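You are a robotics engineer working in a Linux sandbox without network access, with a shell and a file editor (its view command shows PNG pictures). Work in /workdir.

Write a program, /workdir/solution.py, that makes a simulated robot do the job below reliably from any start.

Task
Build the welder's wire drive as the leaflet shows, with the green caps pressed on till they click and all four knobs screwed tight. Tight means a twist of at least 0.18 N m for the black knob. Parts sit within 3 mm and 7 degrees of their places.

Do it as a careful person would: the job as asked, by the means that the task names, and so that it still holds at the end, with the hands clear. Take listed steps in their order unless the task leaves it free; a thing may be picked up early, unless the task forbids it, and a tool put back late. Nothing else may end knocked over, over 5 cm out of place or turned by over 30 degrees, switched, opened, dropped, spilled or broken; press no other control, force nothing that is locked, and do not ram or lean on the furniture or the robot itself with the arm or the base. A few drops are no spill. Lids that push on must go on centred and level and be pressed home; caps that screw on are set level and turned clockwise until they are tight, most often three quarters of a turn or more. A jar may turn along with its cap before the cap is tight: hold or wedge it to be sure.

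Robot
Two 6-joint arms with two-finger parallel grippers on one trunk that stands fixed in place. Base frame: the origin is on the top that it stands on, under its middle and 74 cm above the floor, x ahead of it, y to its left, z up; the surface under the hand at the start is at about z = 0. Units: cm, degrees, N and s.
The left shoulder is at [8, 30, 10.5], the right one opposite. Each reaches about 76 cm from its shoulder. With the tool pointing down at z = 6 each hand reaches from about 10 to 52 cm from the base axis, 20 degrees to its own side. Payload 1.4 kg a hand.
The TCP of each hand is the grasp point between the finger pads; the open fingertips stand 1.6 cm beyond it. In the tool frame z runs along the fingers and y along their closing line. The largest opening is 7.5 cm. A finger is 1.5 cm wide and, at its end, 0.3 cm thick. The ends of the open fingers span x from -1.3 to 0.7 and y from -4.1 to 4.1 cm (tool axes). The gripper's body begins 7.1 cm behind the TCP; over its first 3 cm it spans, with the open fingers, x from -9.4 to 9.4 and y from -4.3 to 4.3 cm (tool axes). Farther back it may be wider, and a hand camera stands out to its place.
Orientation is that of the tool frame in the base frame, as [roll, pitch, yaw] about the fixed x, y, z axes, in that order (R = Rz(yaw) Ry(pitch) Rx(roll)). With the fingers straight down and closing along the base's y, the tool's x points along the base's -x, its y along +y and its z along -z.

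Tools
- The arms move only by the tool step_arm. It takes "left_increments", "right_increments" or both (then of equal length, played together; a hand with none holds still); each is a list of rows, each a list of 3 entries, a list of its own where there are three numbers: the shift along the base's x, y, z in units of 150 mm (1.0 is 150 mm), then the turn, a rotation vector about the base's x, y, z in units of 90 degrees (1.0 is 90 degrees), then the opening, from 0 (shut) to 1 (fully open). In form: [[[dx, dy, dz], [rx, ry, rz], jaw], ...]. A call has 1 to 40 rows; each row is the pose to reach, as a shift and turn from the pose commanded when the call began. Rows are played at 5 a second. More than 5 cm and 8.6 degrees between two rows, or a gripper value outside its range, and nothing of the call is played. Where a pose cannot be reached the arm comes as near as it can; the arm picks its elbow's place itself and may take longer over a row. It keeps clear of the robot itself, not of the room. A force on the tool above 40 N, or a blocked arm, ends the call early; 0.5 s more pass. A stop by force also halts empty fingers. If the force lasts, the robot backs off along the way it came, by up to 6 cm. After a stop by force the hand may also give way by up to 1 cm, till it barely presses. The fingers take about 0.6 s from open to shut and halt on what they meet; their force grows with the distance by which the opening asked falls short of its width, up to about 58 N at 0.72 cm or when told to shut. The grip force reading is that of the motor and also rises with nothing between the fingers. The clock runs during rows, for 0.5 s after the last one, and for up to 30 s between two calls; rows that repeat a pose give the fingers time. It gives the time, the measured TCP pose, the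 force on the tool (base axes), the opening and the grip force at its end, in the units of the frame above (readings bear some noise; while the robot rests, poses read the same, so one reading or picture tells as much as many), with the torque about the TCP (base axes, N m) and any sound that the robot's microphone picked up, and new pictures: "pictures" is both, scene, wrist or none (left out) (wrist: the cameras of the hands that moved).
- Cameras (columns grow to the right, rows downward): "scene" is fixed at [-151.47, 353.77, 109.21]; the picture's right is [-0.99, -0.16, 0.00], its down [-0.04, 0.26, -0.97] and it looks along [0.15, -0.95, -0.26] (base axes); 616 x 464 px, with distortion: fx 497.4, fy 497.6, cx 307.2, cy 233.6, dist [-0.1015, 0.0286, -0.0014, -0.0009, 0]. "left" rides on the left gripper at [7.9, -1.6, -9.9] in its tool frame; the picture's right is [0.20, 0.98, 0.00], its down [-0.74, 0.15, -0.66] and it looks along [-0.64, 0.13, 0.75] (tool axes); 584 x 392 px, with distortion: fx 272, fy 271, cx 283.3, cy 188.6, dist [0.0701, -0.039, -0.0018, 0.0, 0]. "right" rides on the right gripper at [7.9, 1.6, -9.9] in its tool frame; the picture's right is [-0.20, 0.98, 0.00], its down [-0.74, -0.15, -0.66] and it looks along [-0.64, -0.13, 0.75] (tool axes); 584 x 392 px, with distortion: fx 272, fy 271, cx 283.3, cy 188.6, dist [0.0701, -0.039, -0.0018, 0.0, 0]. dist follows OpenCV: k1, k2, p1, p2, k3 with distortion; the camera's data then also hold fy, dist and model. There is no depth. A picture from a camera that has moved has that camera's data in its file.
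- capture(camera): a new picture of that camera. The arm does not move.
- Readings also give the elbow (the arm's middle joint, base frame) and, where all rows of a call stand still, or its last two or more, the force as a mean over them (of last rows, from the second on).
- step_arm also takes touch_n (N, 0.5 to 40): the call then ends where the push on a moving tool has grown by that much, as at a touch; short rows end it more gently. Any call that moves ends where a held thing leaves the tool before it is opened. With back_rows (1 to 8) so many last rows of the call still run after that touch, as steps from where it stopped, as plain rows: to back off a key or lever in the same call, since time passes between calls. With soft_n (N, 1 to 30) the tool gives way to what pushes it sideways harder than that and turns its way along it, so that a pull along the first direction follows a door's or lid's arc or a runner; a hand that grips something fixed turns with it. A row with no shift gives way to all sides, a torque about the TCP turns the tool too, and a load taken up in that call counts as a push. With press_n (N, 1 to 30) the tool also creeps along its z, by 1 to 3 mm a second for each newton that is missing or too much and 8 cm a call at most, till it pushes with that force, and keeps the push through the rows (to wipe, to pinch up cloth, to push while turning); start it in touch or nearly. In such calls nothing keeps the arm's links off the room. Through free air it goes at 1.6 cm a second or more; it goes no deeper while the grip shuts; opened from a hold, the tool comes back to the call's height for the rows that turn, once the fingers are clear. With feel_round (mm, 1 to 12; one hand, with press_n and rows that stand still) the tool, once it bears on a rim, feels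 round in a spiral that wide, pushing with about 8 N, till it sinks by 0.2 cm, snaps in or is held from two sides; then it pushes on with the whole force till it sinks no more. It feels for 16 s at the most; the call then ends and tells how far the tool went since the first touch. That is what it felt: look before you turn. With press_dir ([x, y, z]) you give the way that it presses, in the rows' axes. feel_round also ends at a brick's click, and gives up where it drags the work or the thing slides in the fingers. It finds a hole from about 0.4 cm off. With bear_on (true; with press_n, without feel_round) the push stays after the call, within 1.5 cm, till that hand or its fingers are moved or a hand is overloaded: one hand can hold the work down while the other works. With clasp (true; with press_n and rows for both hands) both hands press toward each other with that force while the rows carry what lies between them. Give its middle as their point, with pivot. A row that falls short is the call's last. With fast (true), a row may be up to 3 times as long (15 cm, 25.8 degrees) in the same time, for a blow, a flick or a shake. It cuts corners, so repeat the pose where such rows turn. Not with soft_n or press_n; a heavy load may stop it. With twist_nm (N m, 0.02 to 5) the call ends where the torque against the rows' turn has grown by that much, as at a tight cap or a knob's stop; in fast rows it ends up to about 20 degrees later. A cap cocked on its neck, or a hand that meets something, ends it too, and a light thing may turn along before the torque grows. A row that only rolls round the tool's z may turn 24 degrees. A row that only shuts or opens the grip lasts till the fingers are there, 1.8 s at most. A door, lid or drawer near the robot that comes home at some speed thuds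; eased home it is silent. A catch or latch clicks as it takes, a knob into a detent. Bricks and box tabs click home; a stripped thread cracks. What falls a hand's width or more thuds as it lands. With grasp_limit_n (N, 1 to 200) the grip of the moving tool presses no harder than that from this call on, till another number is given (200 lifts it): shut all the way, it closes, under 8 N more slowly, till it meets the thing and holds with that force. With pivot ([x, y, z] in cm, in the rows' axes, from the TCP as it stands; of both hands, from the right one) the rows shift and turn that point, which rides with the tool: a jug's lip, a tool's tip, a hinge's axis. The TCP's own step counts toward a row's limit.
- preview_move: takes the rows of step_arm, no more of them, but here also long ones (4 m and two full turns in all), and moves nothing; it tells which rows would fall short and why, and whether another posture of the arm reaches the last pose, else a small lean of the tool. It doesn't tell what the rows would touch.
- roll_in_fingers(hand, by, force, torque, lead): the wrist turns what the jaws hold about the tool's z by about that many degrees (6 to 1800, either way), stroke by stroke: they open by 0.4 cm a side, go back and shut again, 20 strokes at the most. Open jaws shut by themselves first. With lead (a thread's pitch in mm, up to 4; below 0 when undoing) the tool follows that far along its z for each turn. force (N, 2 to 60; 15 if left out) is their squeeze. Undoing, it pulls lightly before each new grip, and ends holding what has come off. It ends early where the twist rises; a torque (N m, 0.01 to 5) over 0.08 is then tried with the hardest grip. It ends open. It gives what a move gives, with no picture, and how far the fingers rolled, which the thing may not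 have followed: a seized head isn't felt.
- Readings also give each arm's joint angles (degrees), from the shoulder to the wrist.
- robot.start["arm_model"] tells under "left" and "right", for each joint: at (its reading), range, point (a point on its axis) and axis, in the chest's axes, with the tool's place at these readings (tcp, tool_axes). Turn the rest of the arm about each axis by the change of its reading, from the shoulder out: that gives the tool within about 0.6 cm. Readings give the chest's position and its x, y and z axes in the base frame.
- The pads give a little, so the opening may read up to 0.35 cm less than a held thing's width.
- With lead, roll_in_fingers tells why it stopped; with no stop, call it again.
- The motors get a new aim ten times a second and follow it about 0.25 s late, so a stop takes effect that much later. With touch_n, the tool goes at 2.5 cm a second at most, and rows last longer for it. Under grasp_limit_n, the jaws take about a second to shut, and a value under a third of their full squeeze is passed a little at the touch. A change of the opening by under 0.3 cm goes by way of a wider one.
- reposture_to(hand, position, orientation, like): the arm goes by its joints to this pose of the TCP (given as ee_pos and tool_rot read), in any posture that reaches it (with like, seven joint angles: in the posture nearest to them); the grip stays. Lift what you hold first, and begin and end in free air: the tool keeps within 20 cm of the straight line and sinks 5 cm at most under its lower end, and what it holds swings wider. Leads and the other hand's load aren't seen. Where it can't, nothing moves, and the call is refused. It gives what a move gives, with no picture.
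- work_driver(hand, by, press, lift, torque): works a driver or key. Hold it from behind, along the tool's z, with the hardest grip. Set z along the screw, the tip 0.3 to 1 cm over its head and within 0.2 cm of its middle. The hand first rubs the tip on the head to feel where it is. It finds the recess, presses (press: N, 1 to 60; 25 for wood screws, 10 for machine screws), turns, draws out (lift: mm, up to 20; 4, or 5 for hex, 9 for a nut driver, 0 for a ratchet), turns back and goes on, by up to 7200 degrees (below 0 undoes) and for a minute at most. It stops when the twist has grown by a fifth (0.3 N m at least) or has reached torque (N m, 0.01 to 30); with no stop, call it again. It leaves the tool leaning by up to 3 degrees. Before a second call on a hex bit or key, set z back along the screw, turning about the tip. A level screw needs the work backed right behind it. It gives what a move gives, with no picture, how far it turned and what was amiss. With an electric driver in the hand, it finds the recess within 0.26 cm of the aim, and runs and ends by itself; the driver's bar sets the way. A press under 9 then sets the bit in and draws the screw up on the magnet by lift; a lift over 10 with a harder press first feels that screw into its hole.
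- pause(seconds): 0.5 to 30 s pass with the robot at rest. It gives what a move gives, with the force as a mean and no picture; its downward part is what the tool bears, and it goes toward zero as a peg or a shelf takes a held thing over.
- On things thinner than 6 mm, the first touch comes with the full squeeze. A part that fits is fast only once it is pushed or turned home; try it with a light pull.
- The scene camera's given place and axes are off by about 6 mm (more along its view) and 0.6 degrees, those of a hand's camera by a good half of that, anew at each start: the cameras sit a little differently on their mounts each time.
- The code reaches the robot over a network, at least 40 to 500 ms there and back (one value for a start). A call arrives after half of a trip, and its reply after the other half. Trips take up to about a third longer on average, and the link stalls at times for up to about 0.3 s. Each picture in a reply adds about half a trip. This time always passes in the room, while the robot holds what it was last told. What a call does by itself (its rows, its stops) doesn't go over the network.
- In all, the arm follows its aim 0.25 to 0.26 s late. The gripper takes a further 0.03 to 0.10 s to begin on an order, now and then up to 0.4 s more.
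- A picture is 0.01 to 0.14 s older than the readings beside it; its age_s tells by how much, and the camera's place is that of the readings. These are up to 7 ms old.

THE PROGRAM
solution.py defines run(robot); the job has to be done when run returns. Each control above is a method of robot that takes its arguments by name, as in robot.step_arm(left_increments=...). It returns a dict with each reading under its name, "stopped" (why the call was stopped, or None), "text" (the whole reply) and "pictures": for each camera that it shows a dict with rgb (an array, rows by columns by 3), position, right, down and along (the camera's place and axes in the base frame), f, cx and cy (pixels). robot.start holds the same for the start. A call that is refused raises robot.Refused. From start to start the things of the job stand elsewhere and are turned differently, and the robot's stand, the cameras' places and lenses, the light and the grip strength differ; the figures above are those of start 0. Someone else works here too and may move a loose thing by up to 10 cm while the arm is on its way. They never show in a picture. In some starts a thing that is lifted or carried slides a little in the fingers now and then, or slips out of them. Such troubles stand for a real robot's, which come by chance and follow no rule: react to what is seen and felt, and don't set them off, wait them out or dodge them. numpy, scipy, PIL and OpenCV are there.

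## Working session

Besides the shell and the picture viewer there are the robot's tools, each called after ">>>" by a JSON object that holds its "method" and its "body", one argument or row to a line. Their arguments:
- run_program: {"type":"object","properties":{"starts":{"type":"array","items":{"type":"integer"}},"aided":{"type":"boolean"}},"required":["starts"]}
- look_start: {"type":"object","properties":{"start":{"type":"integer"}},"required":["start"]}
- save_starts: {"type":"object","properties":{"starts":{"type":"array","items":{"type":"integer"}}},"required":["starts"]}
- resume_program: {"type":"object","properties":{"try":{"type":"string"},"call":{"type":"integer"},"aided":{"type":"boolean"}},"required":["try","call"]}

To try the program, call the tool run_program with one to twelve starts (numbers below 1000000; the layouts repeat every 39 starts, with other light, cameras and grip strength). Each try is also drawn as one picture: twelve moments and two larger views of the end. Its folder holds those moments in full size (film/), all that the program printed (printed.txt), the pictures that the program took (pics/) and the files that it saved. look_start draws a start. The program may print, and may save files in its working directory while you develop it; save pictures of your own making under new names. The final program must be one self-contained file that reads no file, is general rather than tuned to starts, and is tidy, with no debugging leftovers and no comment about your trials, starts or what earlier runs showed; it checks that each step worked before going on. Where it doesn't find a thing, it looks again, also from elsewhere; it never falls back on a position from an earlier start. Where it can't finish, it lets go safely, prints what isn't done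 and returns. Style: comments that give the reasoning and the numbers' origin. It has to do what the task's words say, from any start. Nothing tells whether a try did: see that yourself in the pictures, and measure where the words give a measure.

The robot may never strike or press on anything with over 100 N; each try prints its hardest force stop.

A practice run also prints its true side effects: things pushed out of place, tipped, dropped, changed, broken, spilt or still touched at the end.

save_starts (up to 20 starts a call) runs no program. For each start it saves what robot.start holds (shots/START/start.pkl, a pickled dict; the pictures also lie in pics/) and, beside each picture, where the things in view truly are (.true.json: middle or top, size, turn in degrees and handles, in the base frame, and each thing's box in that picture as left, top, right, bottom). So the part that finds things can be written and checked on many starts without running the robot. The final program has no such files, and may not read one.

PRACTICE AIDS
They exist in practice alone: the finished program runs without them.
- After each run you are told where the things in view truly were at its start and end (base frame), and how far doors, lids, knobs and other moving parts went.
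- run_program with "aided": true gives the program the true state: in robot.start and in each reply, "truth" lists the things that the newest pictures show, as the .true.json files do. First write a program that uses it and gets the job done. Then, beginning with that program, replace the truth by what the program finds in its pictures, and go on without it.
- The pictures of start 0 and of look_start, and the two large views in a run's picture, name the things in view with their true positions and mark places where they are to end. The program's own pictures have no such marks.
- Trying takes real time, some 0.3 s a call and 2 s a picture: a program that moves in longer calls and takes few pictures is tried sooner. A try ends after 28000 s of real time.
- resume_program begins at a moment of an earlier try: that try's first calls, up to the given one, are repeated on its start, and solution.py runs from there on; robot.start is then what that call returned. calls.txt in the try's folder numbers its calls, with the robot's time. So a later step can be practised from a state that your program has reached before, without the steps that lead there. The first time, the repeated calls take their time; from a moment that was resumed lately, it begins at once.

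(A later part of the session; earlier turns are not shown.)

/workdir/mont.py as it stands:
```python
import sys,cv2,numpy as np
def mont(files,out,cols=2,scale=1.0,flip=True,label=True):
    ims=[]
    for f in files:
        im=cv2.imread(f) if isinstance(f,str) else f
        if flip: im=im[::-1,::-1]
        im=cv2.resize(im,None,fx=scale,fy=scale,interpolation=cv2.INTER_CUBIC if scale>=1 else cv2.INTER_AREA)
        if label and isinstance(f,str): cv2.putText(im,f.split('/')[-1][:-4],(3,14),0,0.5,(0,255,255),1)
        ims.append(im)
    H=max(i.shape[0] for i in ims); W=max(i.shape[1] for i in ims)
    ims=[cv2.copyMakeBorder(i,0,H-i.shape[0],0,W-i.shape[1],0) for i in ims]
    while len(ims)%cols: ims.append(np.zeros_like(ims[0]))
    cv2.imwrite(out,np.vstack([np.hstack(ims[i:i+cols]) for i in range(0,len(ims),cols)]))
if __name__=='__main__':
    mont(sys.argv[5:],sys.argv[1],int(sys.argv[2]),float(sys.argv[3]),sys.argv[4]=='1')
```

```bash
cd /workdir && cat src/e_arm.py src/f_find.py
```

```text
# ----------------------------------------------------------------------------
# An arm. Poses are given as they truly are; the calibration turns them into motor readings.
# ----------------------------------------------------------------------------
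class Trouble(Exception):
    """A step did not work; the caller looks again and tries anew."""


class Calibration:
    """How the true arm differs from its readings, learnt from pictures of the drive's body."""

    # One sigma of: six joint offsets, four sags in degrees per N m, the hand's shift and turn, and the stand's.
    # The stand is loose sideways because the first sight of the body, errors and all, fixes the map's frame.
    SPREAD = np.r_[[2.5] * 6, 0.1, 0.1, 0.6, 0.6, [0.15] * 3, [0.4] * 3, 2.5, 2.5, 0.25, 0.7, 0.7, 4]

    def __init__(self, model):
        self.model = model
        self.sightings = []
        self.adopt(np.zeros(len(self.SPREAD)))

    def adopt(self, state):
        self.state, errors = state, state * self.SPREAD
        self.offsets, self.sag = errors[:6], np.pad(errors[6:10], 1)
        self.hand = moved(np.eye(4), errors[10:16], np.zeros(3))
        self.stand = moved(np.eye(4), errors[16:], self.model.base)

    def load(self, q):
        """Roughly the torque of the arm's weight on each joint in N m: four masses of 0.7 to 1.4 kg."""
        model, frames = self.model, self.model.frames(q)
        masses = ((1, 1.4, model.points[1:3].mean(0)), (2, 1.0, model.points[2:4].mean(0)),
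                  (3, 0.85, model.points[4]), (5, 0.7, apply(model.tool, (-4, 0, -10))))
        torques = []
        for joint, frame in enumerate(frames):
            pivot = apply(frame, model.points[joint])
            lever = sum(mass * (apply(frames[link], at) - pivot) for link, mass, at in masses if link >= joint)
            torques.append(0.0981 * np.sum(np.cross(Z, lever) * (frame[..., :3, :3] @ model.axes[joint]), -1))
        return np.stack(torques, -1)

    def forward(self, q):
        return self.stand @ self.model.forward(q + self.offsets + self.sag * self.load(q)) @ self.hand

    def inverse(self, T, rough=False):
        q = self.model.inverse(inv(self.stand) @ T @ inv(self.hand)) - self.offsets
        return q if rough else q - self.sag * self.load(q)

    def learn(self, q, T, about, information):
        """Add that the tool was truly at T, as judged from a thing at `about`, and fit all sightings anew."""
        play = spread_of(0.06, 0.15, about - T[:3, 3])  # the joints' play, which no model can take up
        doubt = inv(information + 1e-6 * np.eye(6)) + play @ play.T
        self.sightings.append((q, T, about, inv(np.linalg.cholesky(doubt))))
        joints, poses, points, weights = map(np.array, zip(*self.sightings))

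        def misfit(state):
            self.adopt(state)
            errors = self.forward(joints) @ inv(poses)
            misses = np.hstack([apply(errors, points[:, None])[:, 0] - points, rotvec(errors)])
            return np.r_[(weights @ misses[..., None]).ravel(), state]

        self.adopt(least_squares(misfit, self.state, method="lm", ftol=1e-3).x)


class Arm:
    def __init__(self, link, name):
        self.link, self.name = link, name
        self.mirror = 1 if name == "right" else -1
        start = link.reply
        chest = pose(np.array(start["chest axes"]).T, start["chest position"])
        self.model = Kinematics(start["arm_model"][name], chest)
        self.calibration = Calibration(self.model)
        self.aim, self.opening = self.joints, self.width
        picture = start["pictures"][name]
        axes = Rotation.from_matrix(np.array([picture[key] for key in ("right", "down", "along")]).T).as_matrix()
        self.mount = inv(self.read_pose) @ pose(axes, picture["position"])
        self.mounts = []
        self.view = self.find_mount(picture)

    def reading(self, key):
        return self.link.reply[f"{self.name}_{key}"]

    @property
    def read_pose(self):
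        return pose(Rotation.from_euler("xyz", self.reading("tool_rot"), degrees=True).as_matrix(), self.reading("ee_pos"))

    @property
    def joints(self):
        return self.model.inverse(self.read_pose)

    @property
    def tool(self):
        return self.calibration.forward(self.joints)

    @property
    def width(self):
        return self.reading("width")

    @property
    def base(self):
        return apply(self.calibration.stand, self.model.base)

    def fingers(self, view, margin=0.08):
        """The gripper as it blocks this view."""
        return gripper(round(self.width, 1), self.mirror), view.camera @ inv(self.mount), margin

    def find_mount(self, picture):
        """Find where the camera truly sits on the hand from the fingers' outline in its picture."""
        view, shape = View(picture, self.mount), gripper(round(self.width, 2), self.mirror)
        match = view.fit(shape, np.eye(4), spread_of(0.3, 0.2, shape.middle - view.eye))
        self.mounts.append((match.support, inv(match.T) @ self.mount))
        self.mount = max(self.mounts, key=lambda found: found[0])[1]
        return view.seen_from(self.tool @ self.mount)

    def picture(self):
        return self.link.robot.capture(camera=self.name)["pictures"][self.name]

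    def look(self):
        self.view = View(self.picture(), self.tool @ self.mount)
        return self.view

    def link_balls(self, q):
        """The arm from its foot to the wrist as ball centres, with their radii."""
        frames = self.model.frames(q + self.calibration.offsets)
        joints = np.stack([apply(self.calibration.stand @ frames[n], self.model.points[n]) for n in range(5)], -2)
        along = np.r_[0, np.arange(1, 3, 0.2), 3, 3.5, 4]
        return np.maximum(1 - abs(along[:, None] - np.arange(5)), 0) @ joints, np.where(along % 1 < 0.1, 4.0, 3.2)

    def play(self, postures, opening=None, **options):
        """Play postures as rows, one each. Tells whether all were played as they were given."""
        self.opening = self.opening if opening is None else opening
        jaw = float(np.clip(self.opening / 7.5, 0, 1))
        for first in range(0, len(postures), 40):
            batch, start = np.array(postures[first:first + 40]), self.model.forward(self.aim)
            rows = [[((T[:3, 3] - start[:3, 3]) / 15).tolist(), (rotvec(T[:3, :3] @ start[:3, :3].T) / 90).tolist(), jaw]
                    for T in self.model.forward(batch)]
            reply = self.link.call("step_arm", **{f"{self.name}_increments": rows}, **options)
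            whole = not reply["stopped"] and "out of reach" not in reply["text"]
            # Rows count from the commanded pose, which no reading gives. Friction keeps a free joint within
            # about 0.45 degrees of its command, so any larger difference is an error in the belief about it.
            self.aim = self.joints + np.clip(batch[-1] - self.joints, -0.45, 0.45) * whole
            if not whole:
                return False
        return True

    def follow(self, corners, opening=None):
        """Go through these postures on straight lines in joint space, within the limits of a row."""
        postures, start = [], self.aim
        for end in corners:
            poses = self.model.forward(np.linspace(start, end, 9))
            count = int(8 * max(max(np.divide(gap(A, B), (4.0, 7.5))) for A, B in zip(poses, poses[1:]))) + 1
            postures += list(np.linspace(start, end, count + 1)[1:])
            start = end
        return self.play(postures + postures[-1:], opening)

    def slide(self, T, step=1.0, opening=None, **options):
        """Go to T on a straight line, so many cm a row."""
        start = self.calibration.forward(self.aim)
        count = int(max(np.divide(gap(start, T), (step, 6.0)))) + 1
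        poses = np.array([blend(start, T, n / count) for n in range(1, count + 1)])
        return self.play(self.calibration.inverse(poses), opening, **options)

    def grip(self, opening, **options):
        return self.play([self.aim], opening, **options)


class Link:
    """The robot and its newest readings."""

    def __init__(self, robot):
        self.robot, self.reply = robot, robot.start

    def call(self, control, **arguments):
        try:
            self.reply = getattr(self.robot, control)(**arguments)
        except self.robot.Refused as refusal:
            raise Trouble(f"{control} was refused: {refusal}") from refusal
        return self.reply


# ----------------------------------------------------------------------------
# Finding things in a picture: first by colour and silhouette, then exactly by their edges.
# ----------------------------------------------------------------------------
# The colours of each family of look-alikes, with its kinds.
FAMILIES = (((BLUE,), ("arm",)), ((RED,), ("tensioner",)), ((GREEN,), ("cap",)),
            ((YELLOW, ORANGE, BRASS), ("yellow", "orange", "pinion")), ((GREY,), ("gear", "steel", "roller", "knob")))
FAMILY = {kind: family for family in FAMILIES for kind in family[1]}
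COLOURED = {"arm": 2, "tensioner": 1}  # these have bare metal or black after so many solids


class Part:
    """A part at the pose T, last measured from `distance` away."""

    def __init__(self, kind, T, distance=0.0, score=1.0):
        self.kind, self.T, self.distance, self.score = kind, T, distance, score
        self.failures = 0

    @property
    def shape(self):
        return SHAPES[self.kind]

    @property
    def middle(self):
        return apply(self.T, self.shape.middle)

    @property
    def rest(self):
        return int(np.argmax(rests(self.kind)[:, 2, :3] @ self.T[2, :3]))


def find_body(view, fingers):
    """Search a picture for the plate, a grey oblong with bare table round it, and fit the body there."""
    step = 0.5
    plane = grid(*(np.arange(-50, 50, step) + at for at in view.eye[:2]), [PLATE_HEIGHT])[:, :, 0]
    colours = view.sample(view.colours(grown(view.silhouette(*fingers[:2]), 5)), plane, HIDDEN)
    grey, other = colours == GREY, (colours != GREY) & (colours != HIDDEN)
    evidence = (0.3 * grey - other).astype(np.float32)
    offsets, guesses = grid(*[np.arange(-34, 35) * step] * 2, [0])[:, :, 0], []
    for turn in range(-90, 90, 6):
        outside = (abs(offsets @ rot(Z, turn)) - BODY.solids[0].max(0))[..., :2].max(2)
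        template = np.where(outside < 0, 1, -1.0 * (outside < 3)).astype(np.float32)
        _, score, _, (column, row) = cv2.minMaxLoc(cv2.matchTemplate(evidence, template, cv2.TM_CCORR))
        guesses.append((score, turn, plane[row + 34, column + 34]))
    score, turn, middle = max(guesses, key=lambda guess: guess[0])
    if score < 560:  # a whole plate scores 1400; the corner of a larger grey thing gets a third of that
        return Match(None)
    # The arm's errors mostly misjudge the distance. The oblong fits either way round; the posts do not.
    spread = np.c_[spread_of(0.4, 3), np.r_[0.05 * (middle - view.eye), 0, 0, 0]]
    matches = [view.fit(BODY, pose(rot(Z, turn + half), middle), spread, [fingers]) for half in (0, 180)]
    return view.fit(BODY, max(matches, key=lambda match: match.support).T, spread / 2, [fingers])


def family_mask(colours, family):
    """The pixels of a family's colours, with bores, inserts and highlights filled in."""
    mask = np.isin(colours, family[0])
    if BRASS in family[0]:
        mask |= (colours == WOOD) & (patches(colours == WOOD)[1] < 900)  # pale brass has the colour of wood
    return grown(opened(mask | (patches(~mask)[1] < 900), 1), 1) & (colours != HIDDEN)


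def thick_points(mask):
    """The middles of a mask's blobs with their half thickness in pixels, the thickest first."""
    depth = cv2.distanceTransform(np.pad(mask, 1).astype(np.uint8), cv2.DIST_L2, 5)[1:-1, 1:-1]
    rows, columns = np.nonzero((depth >= cv2.dilate(depth, disc(6))) & (depth > 2.5))
    points = []
    for n in np.argsort(-depth[rows, columns]):
        pixel = np.array([columns[n], rows[n]], float)
        if all(norm(pixel - other) > 1.5 * half for other, half in points):
            points.append((pixel, depth[rows[n], columns[n]]))
    return points


class Blob:
    """A blob with its surroundings at 8 pixels a cm, to lay silhouettes on."""

    HALF = 64  # pixels; enough for the longest part

    def __init__(self, view, colours, own, pixel, reach, point):
        numbers, _ = patches(own & painted(view.size, [pixel + circle(reach, 0)[:, :2]]))
        members = np.argwhere(numbers == numbers[int(pixel[1]), int(pixel[0])])
        self.pixel, self.size = members.mean(0)[::-1], len(members) ** 0.5
        self.view, self.zoom = view, 8 / view.scale(point)
        layers = np.dstack([own, own | (colours == GREY), colours != HIDDEN]).astype(np.float32)
        warp = np.c_[self.zoom * np.eye(2), self.HALF - self.zoom * self.pixel]
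        self.layers = cv2.warpAffine(layers, warp, (2 * self.HALF + 1,) * 2)

    def masks(self, kind, T):
        """The coloured area and the whole silhouette of a part, in a square round the blob's centroid."""
        view, shape = self.view, SHAPES[kind]
        pixels = np.clip((view.project(apply(T, shape.corners)) - self.pixel) * self.zoom, -self.HALF, self.HALF)
        half = int(abs(pixels).max()) + 6
        polygons = np.split(pixels + half, np.cumsum([len(solid) for solid in shape.solids[:-1]]))
        count, size = COLOURED.get(kind, len(polygons)), (2 * half + 1,) * 2
        coloured, plain = painted(size, polygons[:count]), painted(size, polygons[count:])
        # The plain solids hide the coloured ones if they are on the camera's side.
        in_front = T[:3, 0] @ (view.eye - T[:3, 3]) > 0 and (coloured & ~plain).any()
        return coloured & ~plain if in_front else coloured, coloured | plain

    def overlap(self, kind, T):
        """Overlap over union of a part laid on the blob's centroid, and the pixel that its middle then has."""
        coloured, whole = self.masks(kind, T)
        offset = len(whole) // 2 - np.argwhere(coloured).mean(0)[::-1]
        own, solid, shown = cv2.getRectSubPix(self.layers, whole.shape, tuple(self.HALF + offset)).transpose(2, 0, 1)
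        rim = grown(whole, 5) & ~whole
        union = whole.sum() + 2 * own[rim].sum() + 0.7 * (1 - shown[rim]).sum()
        return np.where(coloured, own, solid)[whole].sum() / union, self.pixel + offset / self.zoom

    def agreement(self, part):
        """The shares of a part's silhouette that are filled, of its rim that is filled too, and of its rim that is hidden."""
        coloured, whole = self.masks(part.kind, part.T)
        own, solid, shown = cv2.getRectSubPix(self.layers, whole.shape, (self.HALF, self.HALF)).transpose(2, 0, 1)
        near = grown(whole, 1)
        return np.where(coloured, own, solid)[whole].mean(), own[grown(whole, 5) & ~near].mean(), 1 - shown[near & ~whole].mean()


def likely_kinds(view, colours, kinds, pixel, half):
    """Narrow a family down by the tint within `half` pixels of a blob's middle."""
    inner = painted(view.size, [pixel + circle(0.85 * half, 0)[:, :2]])
    red, blue = view.ratios[inner].T
    if "orange" in kinds:
        return ["orange"] if np.median(red) > -0.47 * np.median(blue) else ["yellow", "pinion"]
    if "knob" in kinds and (colours <= WOOD).any():
        table = np.median((view.rgb[..., 1] / np.where(colours == WOOD, 1.25, 1))[colours <= WOOD])
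        light = np.median(view.rgb[inner]) / table
        return ["gear"] * int(light > 0.9) + ["steel"] * int(light > 0.55) + ["knob", "roller"] * int(light < 0.95)
    return kinds


def brassy(view, T):
    """Whether a knob at that pose shows its brass thread, which a black roller lacks."""
    facing = T[:3, 2] @ unit(view.eye - T[:3, 3])
    ring, around = (view.sample(view.ratios @ [1, -1], apply(T, circle(radius, 1.8 * (facing > 0))), 0) for radius in (0.47, 0.85))
    return np.median(ring) - np.median(around)
```

```bash
cd /workdir && cat src/g_bench.py src/h_ways.py
```

```text
# ----------------------------------------------------------------------------
# The bench: a map of the bare table, the drive's body and the parts.
# ----------------------------------------------------------------------------
BOARD_HEIGHT = 0.9
PLATE_REACH = BODY.corners.max(0)
CELL = 0.4
CELLS = grid(np.arange(-40, 85, CELL), np.arange(-110, 110, CELL), [0])[:, :, 0]


def depth_in(mask):
    """How far each cell lies inside the mask, in cm; below 0 outside."""
    inside, outside = (cv2.distanceTransform(side.astype(np.uint8), cv2.DIST_L2, 5) for side in (mask, ~mask))
    return CELL * np.clip(np.where(mask, inside - 0.5, 0.5 - outside), -200, 200)


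def cells_round(points):
    """The cells in the hull of these points."""
    return painted(CELLS.shape[1::-1], [(points - CELLS[0, 0])[:, 1::-1] / CELL])


def cell_of(points):
    index = np.clip(np.round((points - CELLS[0, 0])[..., :2] / CELL), 0, np.array(CELLS.shape[:2]) - 1).astype(int)
    return index[..., 0], index[..., 1]


class Floor:
    """What has been seen of the table. Whatever has not been seen bare is taken for an obstacle."""

    def __init__(self):
        self.mat, self.wood, self.looked = np.zeros((3, *CELLS.shape[:2]), np.float32)
        self.bare = np.zeros(CELLS.shape[:2], bool)
        self.unknown = ~self.bare
        self.board = self.blocked = self.tall = self.beyond = depth_in(self.bare)

    def enter(self, view, colours):
        strong = grown(opened((colours > GREY) & (colours < HIDDEN), 4), 8)  # fringes of these may pass for wood
        bare = opened(colours <= WOOD, 3) & ~strong
        colours = np.where(bare | (colours == HIDDEN), colours, GREY)
        distance = np.linalg.norm(CELLS - view.eye, axis=2)
        near = (distance < 60) & ((CELLS - view.eye) @ view.camera[:3, 2] > 0.55 * distance)
        low, high = (view.sample(colours, CELLS[near] + z * Z, HIDDEN) for z in (0, BOARD_HEIGHT))
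        weight = (35 / distance[near]) ** 4  # near pictures are both sharper and better placed
        self.mat[near] += weight * ((low == MAT) | (high == MAT))
        self.wood[near] += weight * ((low == WOOD) & (high == WOOD))
        self.looked[near] += np.minimum(weight, 1.5) * (low != HIDDEN)
        self.bare[near] |= low == MAT

    def digest(self, home, explained):
        """Turn the votes into distance maps. `home` is the robot's own room; `explained` cells bear known things."""
        numbers, areas = patches(opened(self.wood > self.mat, 2))
        board = np.zeros_like(self.bare)
        for number in np.unique(numbers[areas * CELL ** 2 > 120]):
            board |= cells_round(CELLS[numbers == number])
        self.board = depth_in(opened(board & (self.wood >= self.mat), 1))
        free = self.bare | (self.board > -1.2) & ((self.wood > 0) | (self.board < 0)) | explained
        free = patches(free)[1] * CELL ** 2 > 100
        self.unknown = opened(~free, 1)
        self.blocked = depth_in(opened(~free, 3))
        self.tall = depth_in(opened(~(free | home), 3))
        self.beyond = depth_in(~cells_round(CELLS[opened(free & self.bare, 6) | home]))

    def height(self, point):
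        return BOARD_HEIGHT * (self.board[cell_of(point)] > 0)

    def above_ground(self, points):
        return np.minimum(points[..., 2], np.maximum(-self.board[cell_of(points)], points[..., 2] - BOARD_HEIGHT))

    def from_obstacles(self, points):
        """The distance to all unknown ground, which is taken to rise from its rim at 60 degrees, like the leaflet.

        In the robot's own room nothing is taller than 11 cm, or the hands could not have started there.
        Beyond all the table seen there may be a wall.
        """
        cell, z = cell_of(points), points[..., 2]
        low, tall = (np.maximum(-depth[cell], 0.5 * (z - 1.5) - 0.87 * depth[cell]) for depth in (self.blocked, self.tall))
        return np.minimum(np.minimum(np.maximum(low, z - 11), tall), -self.beyond[cell])


class Bench:
    def __init__(self, arms):
        self.arms, self.floor = arms, Floor()
        self.body, self.loose, self.built = None, [], []

    def things(self, but=None):
        """The (shape, pose) of all known things."""
        body = [] if self.body is None else [(BODY, self.body), (HOUSING, self.body)]
        return body + [(part.shape, part.T) for part in self.loose + self.built if part is not but]

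    def blockers(self, arm, view, but=None):
        return [arm.fingers(view)] + [(shape, T, -0.05) for shape, T in self.things(but)]

    def digest(self):
        # The robot's room reaches as far as its hands stand at the start, and as wide as they are when rolled.
        home = np.vstack([apply(arm.calibration.stand, arm.model.base + box((-35, 44), (-12, 12), [0])) for arm in self.arms])
        explained = cells_round(apply(self.body, box((-11, 13), (-13, 13), [0])))
        for part in self.loose:
            explained |= cells_round(part.middle + circle(part.shape.radius + 0.8, 0))
        self.floor.digest(cells_round(home), explained)

    def robot_balls(self, arm):
        """What this arm could meet of the robot: its own foot, the other arm and the mast behind and between them."""
        other = self.arms[arm is self.arms[0]]
        mast = (arm.base + other.base) / 2 - 6 * X + np.arange(3, 60, 4)[:, None] * Z
        links, radii = other.link_balls(other.aim)
        hand = apply(other.calibration.forward(other.aim), [(0, 0, -2), (-5, 0, -8), (5, 0, -10)])
        balls = (*np.c_[arm.link_balls(arm.aim)][:2], *np.c_[links, radii + 1.5])
        return np.array([*balls, *((*p, 6.5) for p in hand), *((*p, 3.5) for p in mast)])

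    def clearance(self, arm, points, but=None, reach=4.0):
        """The distance from each point to all but the ground, exact up to `reach`."""
        flat = points.reshape(-1, 3)
        clear = self.floor.from_obstacles(flat)
        low, high = flat.min(0), flat.max(0)
        for ball in self.robot_balls(arm):
            if norm(np.clip(ball[:3], low, high) - ball[:3]) < ball[3] + reach:
                clear = np.minimum(clear, np.linalg.norm(flat - ball[:3], axis=1) - ball[3])
        for shape, T in self.things(but):
            middle = apply(T, shape.middle)
            if norm(np.clip(middle, low, high) - middle) < shape.radius + reach:
                local = apply(inv(T), flat)
                near = (abs(local - shape.middle) < shape.corners.max(0) - shape.middle + reach).all(1)
                clear[near] = np.minimum(clear[near], shape.distance(local[near]))
        return clear.reshape(points.shape[:-1])

    def ground(self, view, pixel, height, on_plate=False):
        """Where a pixel's ray meets something `height` above the plate, or above a board or the table."""
        level = PLATE_HEIGHT + 0.3 if on_plate else self.floor.height(view.at_height(pixel, BOARD_HEIGHT / 2 + height))
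        return view.at_height(pixel, level + height)

    def lies(self, view, pixel, kind, on_plate):
        """All ways in which such a part can lie at that pixel: flat, or tipped over the edge of a board."""
        shape = SHAPES[kind]
        for rest in rests(kind):
            height = apply(rest, shape.middle)[2]
            point = self.ground(view, pixel, height, on_plate)
            stands = [pose(None, point - height * Z)]
            if abs(self.floor.board[cell_of(point)] + shape.radius / 2) < shape.radius / 2 + 0.8:
                around = circle(1.5, 0, 8)[:-1]
                tip = rot(unit(np.cross(self.floor.board[cell_of(point + around)] @ around, Z)), min(42 / shape.radius, 28))
                stands.append(pose(tip, view.at_height(pixel, height + 0.5) - height * tip[:, 2]))
            step = 360 if kind in ROUND and abs(rest[2, 2]) > 0.9 else 15
            for stand in stands:
                yield from stand @ spins(step, 180 if kind == "orange" and abs(rest[2, 2]) > 0.9 else 360) @ rest

    def measure(self, arm, view, part, but=None, shift=0.2, turn=7.0):
        """Fit a part's edges. Its distance is the most doubtful; it can lean only at a board's edge or on the body."""
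        uneven = abs(self.floor.board[cell_of(part.middle)]) < part.shape.radius + 0.8 or part.middle[2] > 5
        lean = turn if uneven else 1.0
        spread = np.c_[spread_of(shift, (lean, lean, turn)), np.r_[0.3 * unit(part.middle - view.eye), 0, 0, 0]]
        return view.fit(part.shape, part.T, spread, self.blockers(arm, view, but or part))

    def identify(self, arm, blob, kinds, known, on_plate):
        """The part that best explains a blob, or None. Silhouettes make a short list; edges decide."""
        view, best = blob.view, []
        guesses = [(*blob.overlap(kind, T), kind, T) for kind in kinds for T in self.lies(view, blob.pixel, kind, on_plate)]
        guesses.sort(key=lambda guess: -guess[0])
        for score, pixel, kind, T in itertools.takewhile(lambda guess: guess[0] > max(0.55, guesses[0][0] - 0.15), guesses):
            part = Part(kind, T, score=score)
            rivals = [other for other in best if other.kind == kind and other.rest == part.rest]
            if len(rivals) < 2 + 2 * (kind in ("orange", "yellow")) and all(gap(other.T, T)[1] > 25 or kind in ROUND for other in rivals):
                part.T = shifted(T, view.at_height(pixel, part.middle[2]) - part.middle)
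                best.append(part)
        for part in best:
            match = self.measure(arm, view, part, known)
            z = part.middle[2]
            part.T, part.distance = match.T, norm(part.middle - view.eye)
            part.feat = [part.score, *blob.agreement(part), match.support, match.length / blob.size, part.middle[2] - z, part.kind == "knob" and brassy(view, part.T), part.distance]
            part.score += 2 * match.support - 0.08 * (part.rest > 0)  # most parts stand upright
            if part.kind == "knob":
                part.score += 0.15 if brassy(view, part.T) else -0.3
            part.dbg = match.support
        self.dbg = best
        return max((part for part in best if part.score > 1.25), key=lambda part: part.score, default=None)

    def notice(self, arm, view, held=None, anew=None):
        """Bring the map and the loose parts up to date from a picture. The part `anew` is measured in any case."""
        hidden = view.silhouette(*arm.fingers(view)[:2])
        for part in self.built + [held] * (held is not None):
            hidden |= view.silhouette(part.shape, part.T)
        on_body = view.colours(grown(hidden, 5))
        body = grown(view.silhouette(BODY, self.body) | view.silhouette(HOUSING, self.body), 3)
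        on_table = np.where(body & (on_body == GREY), HIDDEN, on_body)
        self.floor.enter(view, on_table)
        self.digest()
        taken = np.zeros_like(hidden)
        for family in FAMILIES:
            own = family_mask(on_table, family) & ~taken
            for part in [part for part in self.loose if part.kind in family[1]]:
                area = view.silhouette(part.shape, part.T)
                shown = view.shows(apply(part.T, part.shape.corners), [(BULK, self.body, 0)]).mean()
                if shown < 0.8 or np.mean(on_body[area] != HIDDEN) < 0.7:
                    continue
                distance = norm(part.middle - view.eye)
                if distance < 1.3 * part.distance + 15 and own[grown(area, 3)].mean() < 0.08:
                    self.loose.remove(part)
                elif distance > 0.8 * part.distance and own[area].mean() > 0.45 and part is not anew:
                    taken |= grown(area, 2)
            for pixel, half in thick_points(own):
                bare = np.mean(on_table[painted(view.size, [pixel + circle(2 * half + 6, 0)[:, :2]]) & ~own] <= WOOD)
                on_plate = bare < 0.25 and (abs(apply(inv(self.body), self.ground(view, pixel, 0.8, True))) < PLATE_REACH).all()
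                point, colours = self.ground(view, pixel, 0.8, on_plate), on_body if on_plate else on_table
                if (taken[int(pixel[1]), int(pixel[0])] or norm(point - view.eye) > 52
                        or not 0.35 < half / view.scale(point) < 3.3 or bare < 0.25 and not on_plate):
                    continue
                known = min((part for part in self.loose if part.kind in family[1]
                             and norm(np.cross(part.middle - point, view.rays(pixel))) < part.shape.radius + 0.7),
                            key=lambda part: norm(part.middle - point), default=None)
                # Grey parts are round, and may touch other grey things in the picture.
                blob = Blob(view, colours, own, pixel, half * (1.5 if GREY in family[0] else 9), point)
                found = self.identify(arm, blob, likely_kinds(view, colours, family[1], pixel, half), known, on_plate)
                if found:
                    taken |= grown(view.silhouette(found.shape, found.T), 2)
                    if known is None:
                        self.loose.append(found)
                    elif found.distance < 1.2 * known.distance or known is anew or norm(found.middle - known.middle) > 1.5:
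                        known.kind, known.T, known.distance, known.score = found.kind, found.T, found.distance, found.score
        self.digest()


# ----------------------------------------------------------------------------
# Planning: ways through free air, and places to look from.
# ----------------------------------------------------------------------------
def free_room(bench, arm, postures, width, load=None):
    """The least clearance of forearm, hand and load (points in the tool's frame) in each posture."""
    balls = hand_balls(round(width), arm.mirror)
    if load is not None:
        balls = np.vstack([balls, np.c_[load, np.zeros(len(load))]])
    links, radii = arm.link_balls(postures)
    points = np.concatenate([apply(arm.calibration.forward(postures), balls[:, :3]), links[:, -6:]], 1)
    clear = np.minimum(bench.clearance(arm, points, reach=8), bench.floor.above_ground(points))
    return (clear - np.r_[balls[:, 3], radii[-6:]]).min(1)


def plan_way(bench, arm, end, width, load=None, room=2.5):
    """The corners of a short way to a posture that keeps `room` from everything, except near its ends.

    The wrist cannot keep the fingers upright high above the table, so the way rises at the shoulder.
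    """
    start, rise = arm.aim, -np.eye(6)[1]
    ways = [[start + a * rise, end + b * rise, end] for a, b in sorted(itertools.product((0, 7, 15, 26), repeat=2), key=sum)]
    for a, b, drawn_in in itertools.product((7, 18), (7, 18), ((10, 65, 80), (-15, 60, 65))):
        ways.append([start + a * rise, *(np.r_[q[0], drawn_in, 90, q[5] / 2] for q in (start, end)), end + b * rise, end])
    shortfalls = []
    for way in ways:
        postures = np.vstack([np.linspace(a, b, int(abs((b - a) / [3, 3, 3, 6, 6, 12]).max()) + 2)
                              for a, b in zip([start] + way, way)])
        clear, tips = free_room(bench, arm, postures, width, load), arm.model.forward(postures)[:, :3, 3]
        wanted = np.min([clear[n] - 0.4 + 0.25 * np.linalg.norm(tips - tips[n], axis=1) for n in (0, -1)], 0)
        shortfalls.append((np.minimum(wanted, room) - clear).max() + 99 * (arm.model.margin(np.array(way[1:])).min() < 0))
        if shortfalls[-1] <= 0:
            return way
    if min(shortfalls) > 0.6 * room:
        raise Trouble(f"no free way for the {arm.name} arm")
    return ways[np.argmin(shortfalls)]


def viewpoints(bench, arm, points, weights, distances, chance, room=3.0):
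    """Random free postures that look at these points, with how well each sees each point (0 for not at all)."""
    count = 1500
    aims = points[chance.choice(len(points), count, p=weights / weights.sum())]
    leans = np.c_[heading(aims - arm.base), -chance.uniform(-10, 55, count), chance.normal(0, 12, count)]
    tools = np.tile(np.eye(4), (count, 1, 1))
    tools[:, :3, :3] = (Rotation.from_euler("ZYX", leans, degrees=True).as_matrix() @ DOWN
                        @ Rotation.from_rotvec(np.outer(chance.uniform(-115, 115, count), Z), degrees=True).as_matrix())
    # The aim goes into that half of the picture which the fingers leave free.
    ahead = apply(arm.mount, np.outer(chance.uniform(*distances, count), unit((0, -0.22, 1))))
    tools[:, :3, 3] = aims - apply(tools, ahead[:, None])[:, 0]
    postures = arm.calibration.inverse(tools)
    steep = unit(apply(tools, arm.mount[:3, 3]) - aims)[:, 2] > 0.55
    chosen = np.flatnonzero((arm.model.margin(postures) > 4) & steep)[:120]
    if len(chosen):
        chosen = chosen[free_room(bench, arm, postures[chosen], arm.opening) > room][:50]
    fingers = gripper(round(arm.opening), arm.mirror), np.eye(4)
    free = ~grown(np.pad(arm.view.seen_from(arm.mount).silhouette(*fingers)[1:-1, 1:-1], 1, constant_values=True), 14)
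    result = []
    for n in chosen:
        view = arm.view.seen_from(tools[n] @ arm.mount)
        shown = view.sample(free, points, False) & view.shows(points, [(BULK, bench.body, 0)])
        result.append((postures[n], shown * np.minimum(distances[0] * 1.3 / np.linalg.norm(points - view.eye, axis=1), 1) ** 3))
    return result
```

```bash
cd /workdir && cat src/j_job.py src/x_dev.py src/x_run10.py dev.py replay.py
```

```text
# ----------------------------------------------------------------------------
# The robot at the bench: getting its bearings and searching.
# ----------------------------------------------------------------------------
PARK = np.array([0, -29, 84, 50, 90, 0.0])  # joint angles with the hand high up and drawn in
KIT = {"pinion": 1, "gear": 2, "arm": 2, "tensioner": 2, "yellow": 2, "orange": 1, "steel": 2, "roller": 2, "cap": 2, "knob": 4}


class Scout:
    def __init__(self, robot):
        self.link = Link(robot)
        self.bench = Bench([Arm(self.link, name) for name in ("right", "left")])
        self.arms = []  # those that are calibrated
        self.chance = np.random.default_rng(0)

    def travel(self, arm, posture, opening=None, load=None):
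        """Go to a posture through free air, with the other arm out of the way."""
        for other in self.bench.arms:
            if other is not arm and abs(other.aim - PARK).max() > 5:
                other.follow(plan_way(self.bench, other, PARK, other.width))
        room = 2.5 if arm in self.arms else 4.0
        if not arm.follow(plan_way(self.bench, arm, posture, max(arm.width, opening or 0), load, room), opening):
            raise Trouble(f"the {arm.name} arm was stopped on its way: {self.link.reply['stopped']}")

    def locate_body(self):
        """Swing each hand over the table in front of the robot until the body shows."""
        arms = self.bench.arms
        for arm in arms:
            arm.follow([arm.aim - 20 * np.eye(6)[1], PARK], 3.5)
            arm.find_mount(arm.picture())
        for lean, swings in (15, (0, 30, 55)), (30, (42, 15, -15)), (15, (70, 42, 15, -15)):
            for arm in arms:
                for inward in swings:
                    turn = rot(Z, inward * arm.mirror)
                    T = pose(turn @ rot(Y, -lean) @ DOWN, arm.base + turn @ (20, 0, 17 + lean / 5))
                    self.travel(arm, arm.model.inverse(T), 7.5)
                    view = arm.look()
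                    match = find_body(view, arm.fingers(view))
                    if match.support > 0.42:
                        middle = view.at_height(view.project(match.T[:3, 3]), PLATE_HEIGHT)
                        self.bench.body = pose(rot(Z, heading(match.T[:3, 0])), middle)
                        self.learn(arm, view, match)
                        return arm
        raise Trouble("the drive's body is nowhere to be seen")

    def learn(self, arm, view, match):
        """The body stands still, so where it seems to be tells where the camera truly is."""
        body = self.bench.body
        view.camera = body @ inv(match.T) @ view.camera
        arm.calibration.learn(arm.joints, view.camera @ inv(arm.mount), apply(body, BODY.middle), match.information)

    def calibrate(self, arm):
        """Look at the body in postures as unlike as can be. An arm that cannot get near enough stays unused."""
        bench, sightings = self.bench, arm.calibration.sightings
        points = apply(bench.body, BODY.points[BODY.points[:, 2] > -0.2][::12]) + 0.3 * Z
        arm.opening, tried = 7.5, [PARK]
        for _ in range(10):
            bench.digest()
            tried.append(arm.aim)
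            options = viewpoints(bench, arm, points, np.ones(len(points)), (20, 42), self.chance, 3 if len(sightings) > 2 else 6)
            if not options or len(sightings) >= 6:
                break
            self.travel(arm, max(options, key=lambda option: option[1].mean() ** 0.5 * np.mean(option[1] > 0) ** 2 * min(
                norm((option[0] - q) * [1, 1, 1, 1, 1, 0.3]) for q in tried))[0])
            view = arm.look()
            fingers = arm.fingers(view)
            match = view.fit(BODY, bench.body, spread_of(0.5, 2, bench.body[:3, 3] - view.eye), [fingers])
            if match.support < 0.42 or not sightings:
                match = find_body(view, fingers)
            if match.support > 0.38 and np.less(gap(match.T, bench.body), (15, 20)).all():
                self.learn(arm, view, match)
                if len(sightings) > 3:
                    bench.notice(arm, view)
        if len(sightings) > 3:
            self.arms.append(arm)

    def look_at(self, points, weights, distances):
        """Take the picture that shows most of these points. Gives the weight that it should show."""
        options = []
        for arm in self.arms:
            arm.opening = 0.5  # nearly shut fingers hide the least
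            for posture, quality in viewpoints(self.bench, arm, points, weights, distances, self.chance):
                options.append((quality @ weights / (1 + abs(posture - arm.aim).max() / 400), arm, posture))
        for gain, arm, posture in sorted(options, key=lambda option: -option[0])[:3]:
            try:
                self.travel(arm, posture, 0.5)
            except Trouble:
                continue
            self.bench.notice(arm, arm.look())
            return gain
        return 0.0

    def search(self):
        """Look at more of the table in reach that has not been seen bare, and whose cover is not a known thing."""
        floor = self.bench.floor
        reach = np.min([np.linalg.norm(CELLS - arm.base, axis=2) for arm in self.arms], 0)
        beside = np.linalg.norm(CELLS - self.bench.body[:3, 3], axis=2)
        # A small patch that looks covered is likely a part which has so far shown badly.
        small = patches(floor.unknown)[1] * CELL ** 2 < 40
        interest = (floor.unknown * (reach < 72) * (CELLS[..., 0] > 0) * np.exp(-np.maximum(floor.blocked, 0) / 12)
                    / (1 + (beside / 50) ** 12) * np.where(small, 6 / (1 + floor.looked / 2) ** 3, (1 + floor.looked) ** -3))[::3, ::3]
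        wanted = interest > 0.01 * interest.max()
        return self.look_at(CELLS[::3, ::3][wanted] + Z, interest[wanted], (26, 42))

    def missing(self):
        have = [part.kind for part in self.bench.loose + self.bench.built]
        return [kind for kind, count in KIT.items() if have.count(kind) < count]

    def get_bearings(self):
        first = self.locate_body()
        for arm in sorted(self.bench.arms, key=lambda arm: arm is not first):
            self.calibrate(arm)
        for _ in range(30):
            if not self.missing():
                break
            self.search()


import pickle, time, os, traceback
NAME={'white drive gear':'gear','brass pinion':'pinion','grooved steel roller':'steel','black pressure roller':'roller','green axle cap':'cap','black knob':'knob','blue pressure arm':'arm','red tensioner':'tensioner','yellow wire guide':'yellow','orange middle guide':'orange'}
np.set_printoptions(precision=2,suppress=True,linewidth=200)
cv2.setNumThreads(1)
class Spy:
    """records calls, pictures and truth"""
    def __init__(s,robot):
        s.r=robot; s.start=robot.start; s.Refused=robot.Refused; s.f=open('rec.pkl','wb'); s.txt=open('log.txt','w',buffering=1); s.n=0; s.last=robot.start; s.truth=robot.start.get('truth'); s.npic=0
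        pickle.dump(('start',{},robot.start),s.f)
    def __getattr__(s,name):
        def call(**kw):
            o=getattr(s.r,name)(**kw); s.n+=1; s.truth=o.get('truth') or s.truth
            if name!='capture': s.last=o
            else: s.npic+=1
            c=dict(o); c['pictures']={h:{**p,'rgb':cv2.imencode('.png',p['rgb'],[cv2.IMWRITE_PNG_COMPRESSION,1])[1]} for h,p in (o.get('pictures') or {}).items()}
            pickle.dump((name,kw,c),s.f); s.f.flush()
            extra=[l for l in o['text'].split('\n') if not l.startswith(('left_','right_','time','chest','left joints','right joints'))]
            if name!='capture' and (extra or o['stopped']): log('   >>',o['stopped'],'|',' | '.join(extra))
            return o
        return call
    def note(s,tag,data): pickle.dump(('note',tag,data),s.f)
def log(*a): print(f"{SPY.n} {SPY.last['time']:.0f}s c{time.process_time():.0f}",*a,file=SPY.txt)
def spy(robot):
    global SPY
    SPY=Spy(robot); old=Bench.notice
    def notice(self,arm,view,*a,**k):
        r=old(self,arm,view,*a,**k)
        SPY.note('notice',dict(n=SPY.n,h=arm.name,camera=view.camera,mount=arm.mount,w=arm.width,body=self.body,stands=[x.calibration.stand for x in self.arms],loose=[(p.kind,p.T,p.distance,p.score) for p in self.loose],built=[(p.kind,p.T) for p in self.built]))
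        return r
    Bench.notice=notice
    return SPY
def save_map(bench,name='map.png'):
    f=bench.floor; im=np.zeros((*f.bare.shape,3),'uint8'); im[f.bare]=(70,110,70); im[f.board>0]=(80,140,180); im[f.blocked>0]=(90,90,90); im[f.tall>0]=(60,60,140); im[f.beyond>0]=(30,30,60)
    for sh,T in bench.things(): im[cells_round(apply(T,sh.corners))]=(255,255,255)
    cv2.imwrite(name,im[70:][::-1,::-1])
def run(robot):
    s=Scout(spy(robot))
    try: s.get_bearings()
    except Exception: log(traceback.format_exc()); print('EXC')
    log([a.name for a in s.arms],s.missing(),len(s.bench.loose),SPY.npic)
    for a in s.bench.arms: log(a.calibration.state*Calibration.SPREAD,[round(m[0],2) for m in a.mounts])
    save_map(s.bench)
import os
os.environ['OMP_NUM_THREADS']=os.environ['OPENBLAS_NUM_THREADS']='1'
import glob,pickle,time,sys
for _f in sorted(glob.glob('/workdir/src/[a-w]_*.py')): exec(compile(open(_f).read(),_f,'exec'))
from mont import mont
np.set_printoptions(precision=2,suppress=True,linewidth=170)
def campose(p): return pose(Rotation.from_matrix(np.array([p['right'],p['down'],p['along']]).T).as_matrix(),p['position'])
def load(n): return pickle.load(open(f'/workdir/runs/{n}/log.pkl','rb'))
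def draw(view,rgb,items,scale=2,box=None,gamma=1.0):
    im=(255*(rgb[:,:,::-1]/255.)**gamma).astype('uint8')
    x0,y0,x1,y1=[int(v) for v in box] if box is not None else (0,0,584,392)
    im=np.pad(im,((300,300),(300,300),(0,0)))[y0+300:y1+300,x0+300:x1+300]
    im=cv2.resize(im,None,fx=scale,fy=scale,interpolation=cv2.INTER_CUBIC)
    for shape,T,bl,col in items:
        for p in view.outline(shape,T,bl)[1]:
            cv2.circle(im,tuple(np.round(((p-[x0,y0]+.5)*scale-.5)*4).astype(int).tolist()),3 if scale>1.5 else 1,col,-1,cv2.LINE_AA,2)
    return np.ascontiguousarray(im[::-1,::-1])
def tune(make,P,free,obs,iters=6,prior=0.15,verbose=True):
    """obs: groups sharing one pose error: dict(views=[(view,T0,arg,blockers)], about, spread, state)"""
    from scipy.spatial import cKDTree
    P0=dict(P); n=len(free)
    for it in range(iters):
        cache={}
        def shapes(arg):
            if arg not in cache:
                S=make(P,arg); D=[]
                key=lambda S:np.hstack([S.points,0.3*S.sides.sum(0)])
                for k in free:
                    S2=make({**P,k:P[k]+0.002},arg); d,i=cKDTree(key(S2)).query(key(S)); dd=S2.points[i]-S.points
                    t=unit(S.strokes); dd-=t*np.sum(dd*t,1,keepdims=True); dd[np.linalg.norm(dd,axis=1)>0.01]=0; D.append(dd/0.002)
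                cache[arg]=S,np.array(D).reshape(n,-1,3) if n else np.zeros((0,len(S.points),3)),cKDTree(S.points)
            return cache[arg]
        H=np.eye(n)/prior**2; g=np.array([(P0[k]-P[k]) for k in free])/prior**2; back=[]; sup=[]
        blur=max(0.7,o_blur*0.7**it)
        for o in obs:
            m=o['spread'].shape[1]; A=np.zeros((n+m,n+m)); b=np.zeros(n+m); A[n:,n:]=np.eye(m); b[n:]=-o['state']; ch=o['spread']@o['state']
            for v,T0,arg,bl in o['views']:
                S,D,tree=shapes(arg); T=moved(T0,ch,o['about']); pts,px,nr,ln=v.outline(S,T,bl)
                if len(pts)<5: continue
                idx=tree.query(apply(inv(T),pts))[1]
                push=np.stack([np.sum((v.project(pts+.01*a)-px)*nr,1)*100 for a in (X,Y,Z)],1)
                J=np.hstack([np.einsum('kni,ni->nk',D[:,idx],push@T[:3,:3]),np.hstack([push,np.radians(np.cross(pts-o['about']-ch[:3],push))])@o['spread']])
                off,st=v.crossings(px,nr,3*blur+1); sh=st*np.exp(-.5*np.minimum((off/blur)**2,60)); sup.append(sh.max(1)@ln/ln.sum())
                sh*=(ln/5/(0.15+sh.sum(1)))[:,None]/blur**2
                A+=(J.T*sh.sum(1))@J; b+=(sh*off).sum(1)@J
            K=np.linalg.inv(A[n:,n:]); H+=A[:n,:n]-A[:n,n:]@K@A[n:,:n]; g+=b[:n]-A[:n,n:]@K@b[n:]; back.append((K,A[n:,:n],b[n:]))
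        d=np.linalg.solve(H,g)
        for k,x in zip(free,d): P[k]+=x
        for o,(K,B,b) in zip(obs,back): o['state']=o['state']+K@(b-B@d)
    if verbose: print('support',np.mean(sup).round(3),' '.join(f'{k}={P[k]:.3f}({s:.2f})' for k,s in zip(free,np.sqrt(np.diag(np.linalg.inv(H))))))
    return P
o_blur=1.5
MIR={'left':-1,'right':1}
def mount_of(shots,h):
    R=[]
    for s in [s for s in shots if s['h']==h][:6]:
        v=View(s['pic'],inv(s['T'])@campose(s['pic'])); G=gripper(round(s['w'],2),MIR[h]); M=v.fit(G,np.eye(4),spread_of(.3,.2,G.middle-v.eye)); R.append((M.support,inv(M.T)@v.camera))
    return max(R,key=lambda r:r[0])[1],R
def fing(s,v,mount,g=.08): return (gripper(round(s['w'],1),MIR[s['h']]),v.camera@inv(mount),g)
NAME={'white drive gear':'gear','brass pinion':'pinion','grooved steel roller':'steel','black pressure roller':'roller','green axle cap':'cap','black knob':'knob','blue pressure arm':'arm','red tensioner':'tensioner','yellow wire guide':'yellow','orange middle guide':'orange'}
def rec(run):
    f=open(f'/workdir/runs/{run}/rec.pkl','rb'); calls=[]; notes=[]
    while True:
        try: r=pickle.load(f)
        except Exception: break
        (notes if r[0]=='note' else calls).append(r)
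    return calls,notes
def pic_of(call):
    p=dict(next(iter(call[2]['pictures'].values())))
    if p['rgb'].ndim<3: p['rgb']=cv2.imdecode(p['rgb'],1)
    return p
class Fake:
    def __init__(s,start): s.start=start
def true_body(calls):
    return pose(None,(31.75,[t['centre'][1] for c in calls for t in c[2].get('truth') or [] if t['name']=='wire drive body'][0],6.25))
def runs(*pats): return [os.path.basename(p) for pat in pats for p in sorted(glob.glob(f'/workdir/runs/{pat}'),key=lambda p:(p.split('start')[0],int(p.split('start')[1])))]
def crop(v,pic,point,cm,items=(),size=200,text=None):
    c=v.project(point); R=max(int(cm*v.scale(point)),8); c=np.clip(np.round(c),R-290,np.array([584,392])+290-R)
    im=cv2.resize(draw(v,pic['rgb'],items,size/2/R,(*(c-R),*(c+R)),.75),(size,size))
    if text:
        for i,t in enumerate(text.split('\n')): cv2.putText(im,t,(2,12+13*i),0,.42,(0,0,0),3); cv2.putText(im,t,(2,12+13*i),0,.42,(0,255,255),1)
    return im
from dev import *
from multiprocessing import Pool
cv2.setNumThreads(1)
def one(run):
    calls,notes=rec(run); s=Scout(Fake(calls[0][2])); b=s.bench; truth={}; src={}; t0=time.process_time(); views=[]
    for _,tag,d in notes:
        if tag!='notice': continue
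        if d['built']: break
        s.link.reply=[c[2] for c in calls[:d['n']+1] if c[0]!='capture'][-1]; b.body=d['body']
        for a,st in zip(b.arms,d['stands']): a.calibration.stand=st; a.aim=a.joints
        a=[a for a in b.arms if a.name==d['h']][0]; a.mount=d['mount']; p=pic_of(calls[d['n']]); v=View(p,d['camera'])
        old={id(x):x.T for x in b.loose}; b.notice(a,v); views.append((d['n'],d['camera'],a.fingers(v)))
        for x in b.loose:
            if old.get(id(x)) is not x.T: src[id(x)]=views[-1]
    W=b.body@inv(true_body(calls))
    for c in calls[:views[-1][0]+1]:
        for t in c[2].get('truth') or []:
            if t['name'] in NAME: truth[tuple(t['centre'])]=t
    out=[]; ims=[]; used=set(); errs=[]
    def show(x,text):
        n,cam,f=src[id(x)]; p=pic_of(calls[n]); v=View(p,cam); ims.append(crop(v,p,x.middle,4.5,[(x.shape,x.T,[],(255,0,255))],text=f'{run[9:]}#{n} {x.kind}/{x.rest} d{x.distance:.0f} s{x.score:.2f}\n{x.dbg:.2f} {text}'))
    for x in b.loose:
        c,t=min(truth.items(),key=lambda i:norm(apply(W,i[0])-x.middle)); e=norm(apply(W,c)-x.middle)
        if e>3.5 or c in used: out.append('false:'+x.kind); show(x,'false'); continue
        used.add(c); errs.append(e); k=NAME[t['name']]; tilt=angle(x.T[:3,2],Z); tt=t['tilt']
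        if k in('gear','steel','roller'): tt=min(tt,180-tt)
        dy=0 if k in ROUND or tt>45 else abs(wrap(heading(x.T[:3,0])-t['yaw']-90*(k=='tensioner'),180 if k=='orange' else 360))
        if k!=x.kind or abs(tilt-tt)>30 or dy>25: out.append(f'wrong:{k}'); show(x,f'is {k} t{tt:.0f} dy{dy:.0f}')
    for c,t in truth.items():
        if c not in used:
            out.append('miss:'+NAME[t['name']]); P=apply(W,c); v0=a.view
            V=[(norm(P-cam[:3,3]),n,cam) for n,cam,f in views if v0.seen_from(cam).shows(P[None],[f,(BULK,b.body,0)],10)[0]]
            if V: dd,n,cam=min(V,key=lambda x:x[0]); p=pic_of(calls[n]); ims.append(crop(View(p,cam),p,P,4.5,text=f"{run[9:]}#{n} miss {NAME[t['name']]} d{dd:.0f}"))
    print(run,len(truth),'views',len(views),f'cpu {time.process_time()-t0:.0f} err {np.median(errs):.1f} {max(errs):.1f}','s',np.sort([x.score for x in b.loose])[:4],*out,flush=True)
    f=b.floor; im=np.zeros((*f.bare.shape,3),'uint8'); im[f.bare]=(70,110,70); im[f.board>0]=(80,140,180); im[f.blocked>0]=(90,90,90); im[f.tall>0]=(60,60,140); im[f.beyond>0]=(30,30,60)
    for sh,T in b.things(): im[cells_round(apply(T,sh.corners))]=(255,255,255)
    return ims,np.ascontiguousarray(im[70:][::-1,::-1])
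if __name__=='__main__':
    R=Pool(2).map(one,runs(*sys.argv[1:]),1); ims=sum((r[0] for r in R),[])
    if ims: mont(ims[:40],'pics/m.png',8,1,False)
    mont([r[1] for r in R][:12],'pics/maps.png',min(3,len(R)),1,False)
```

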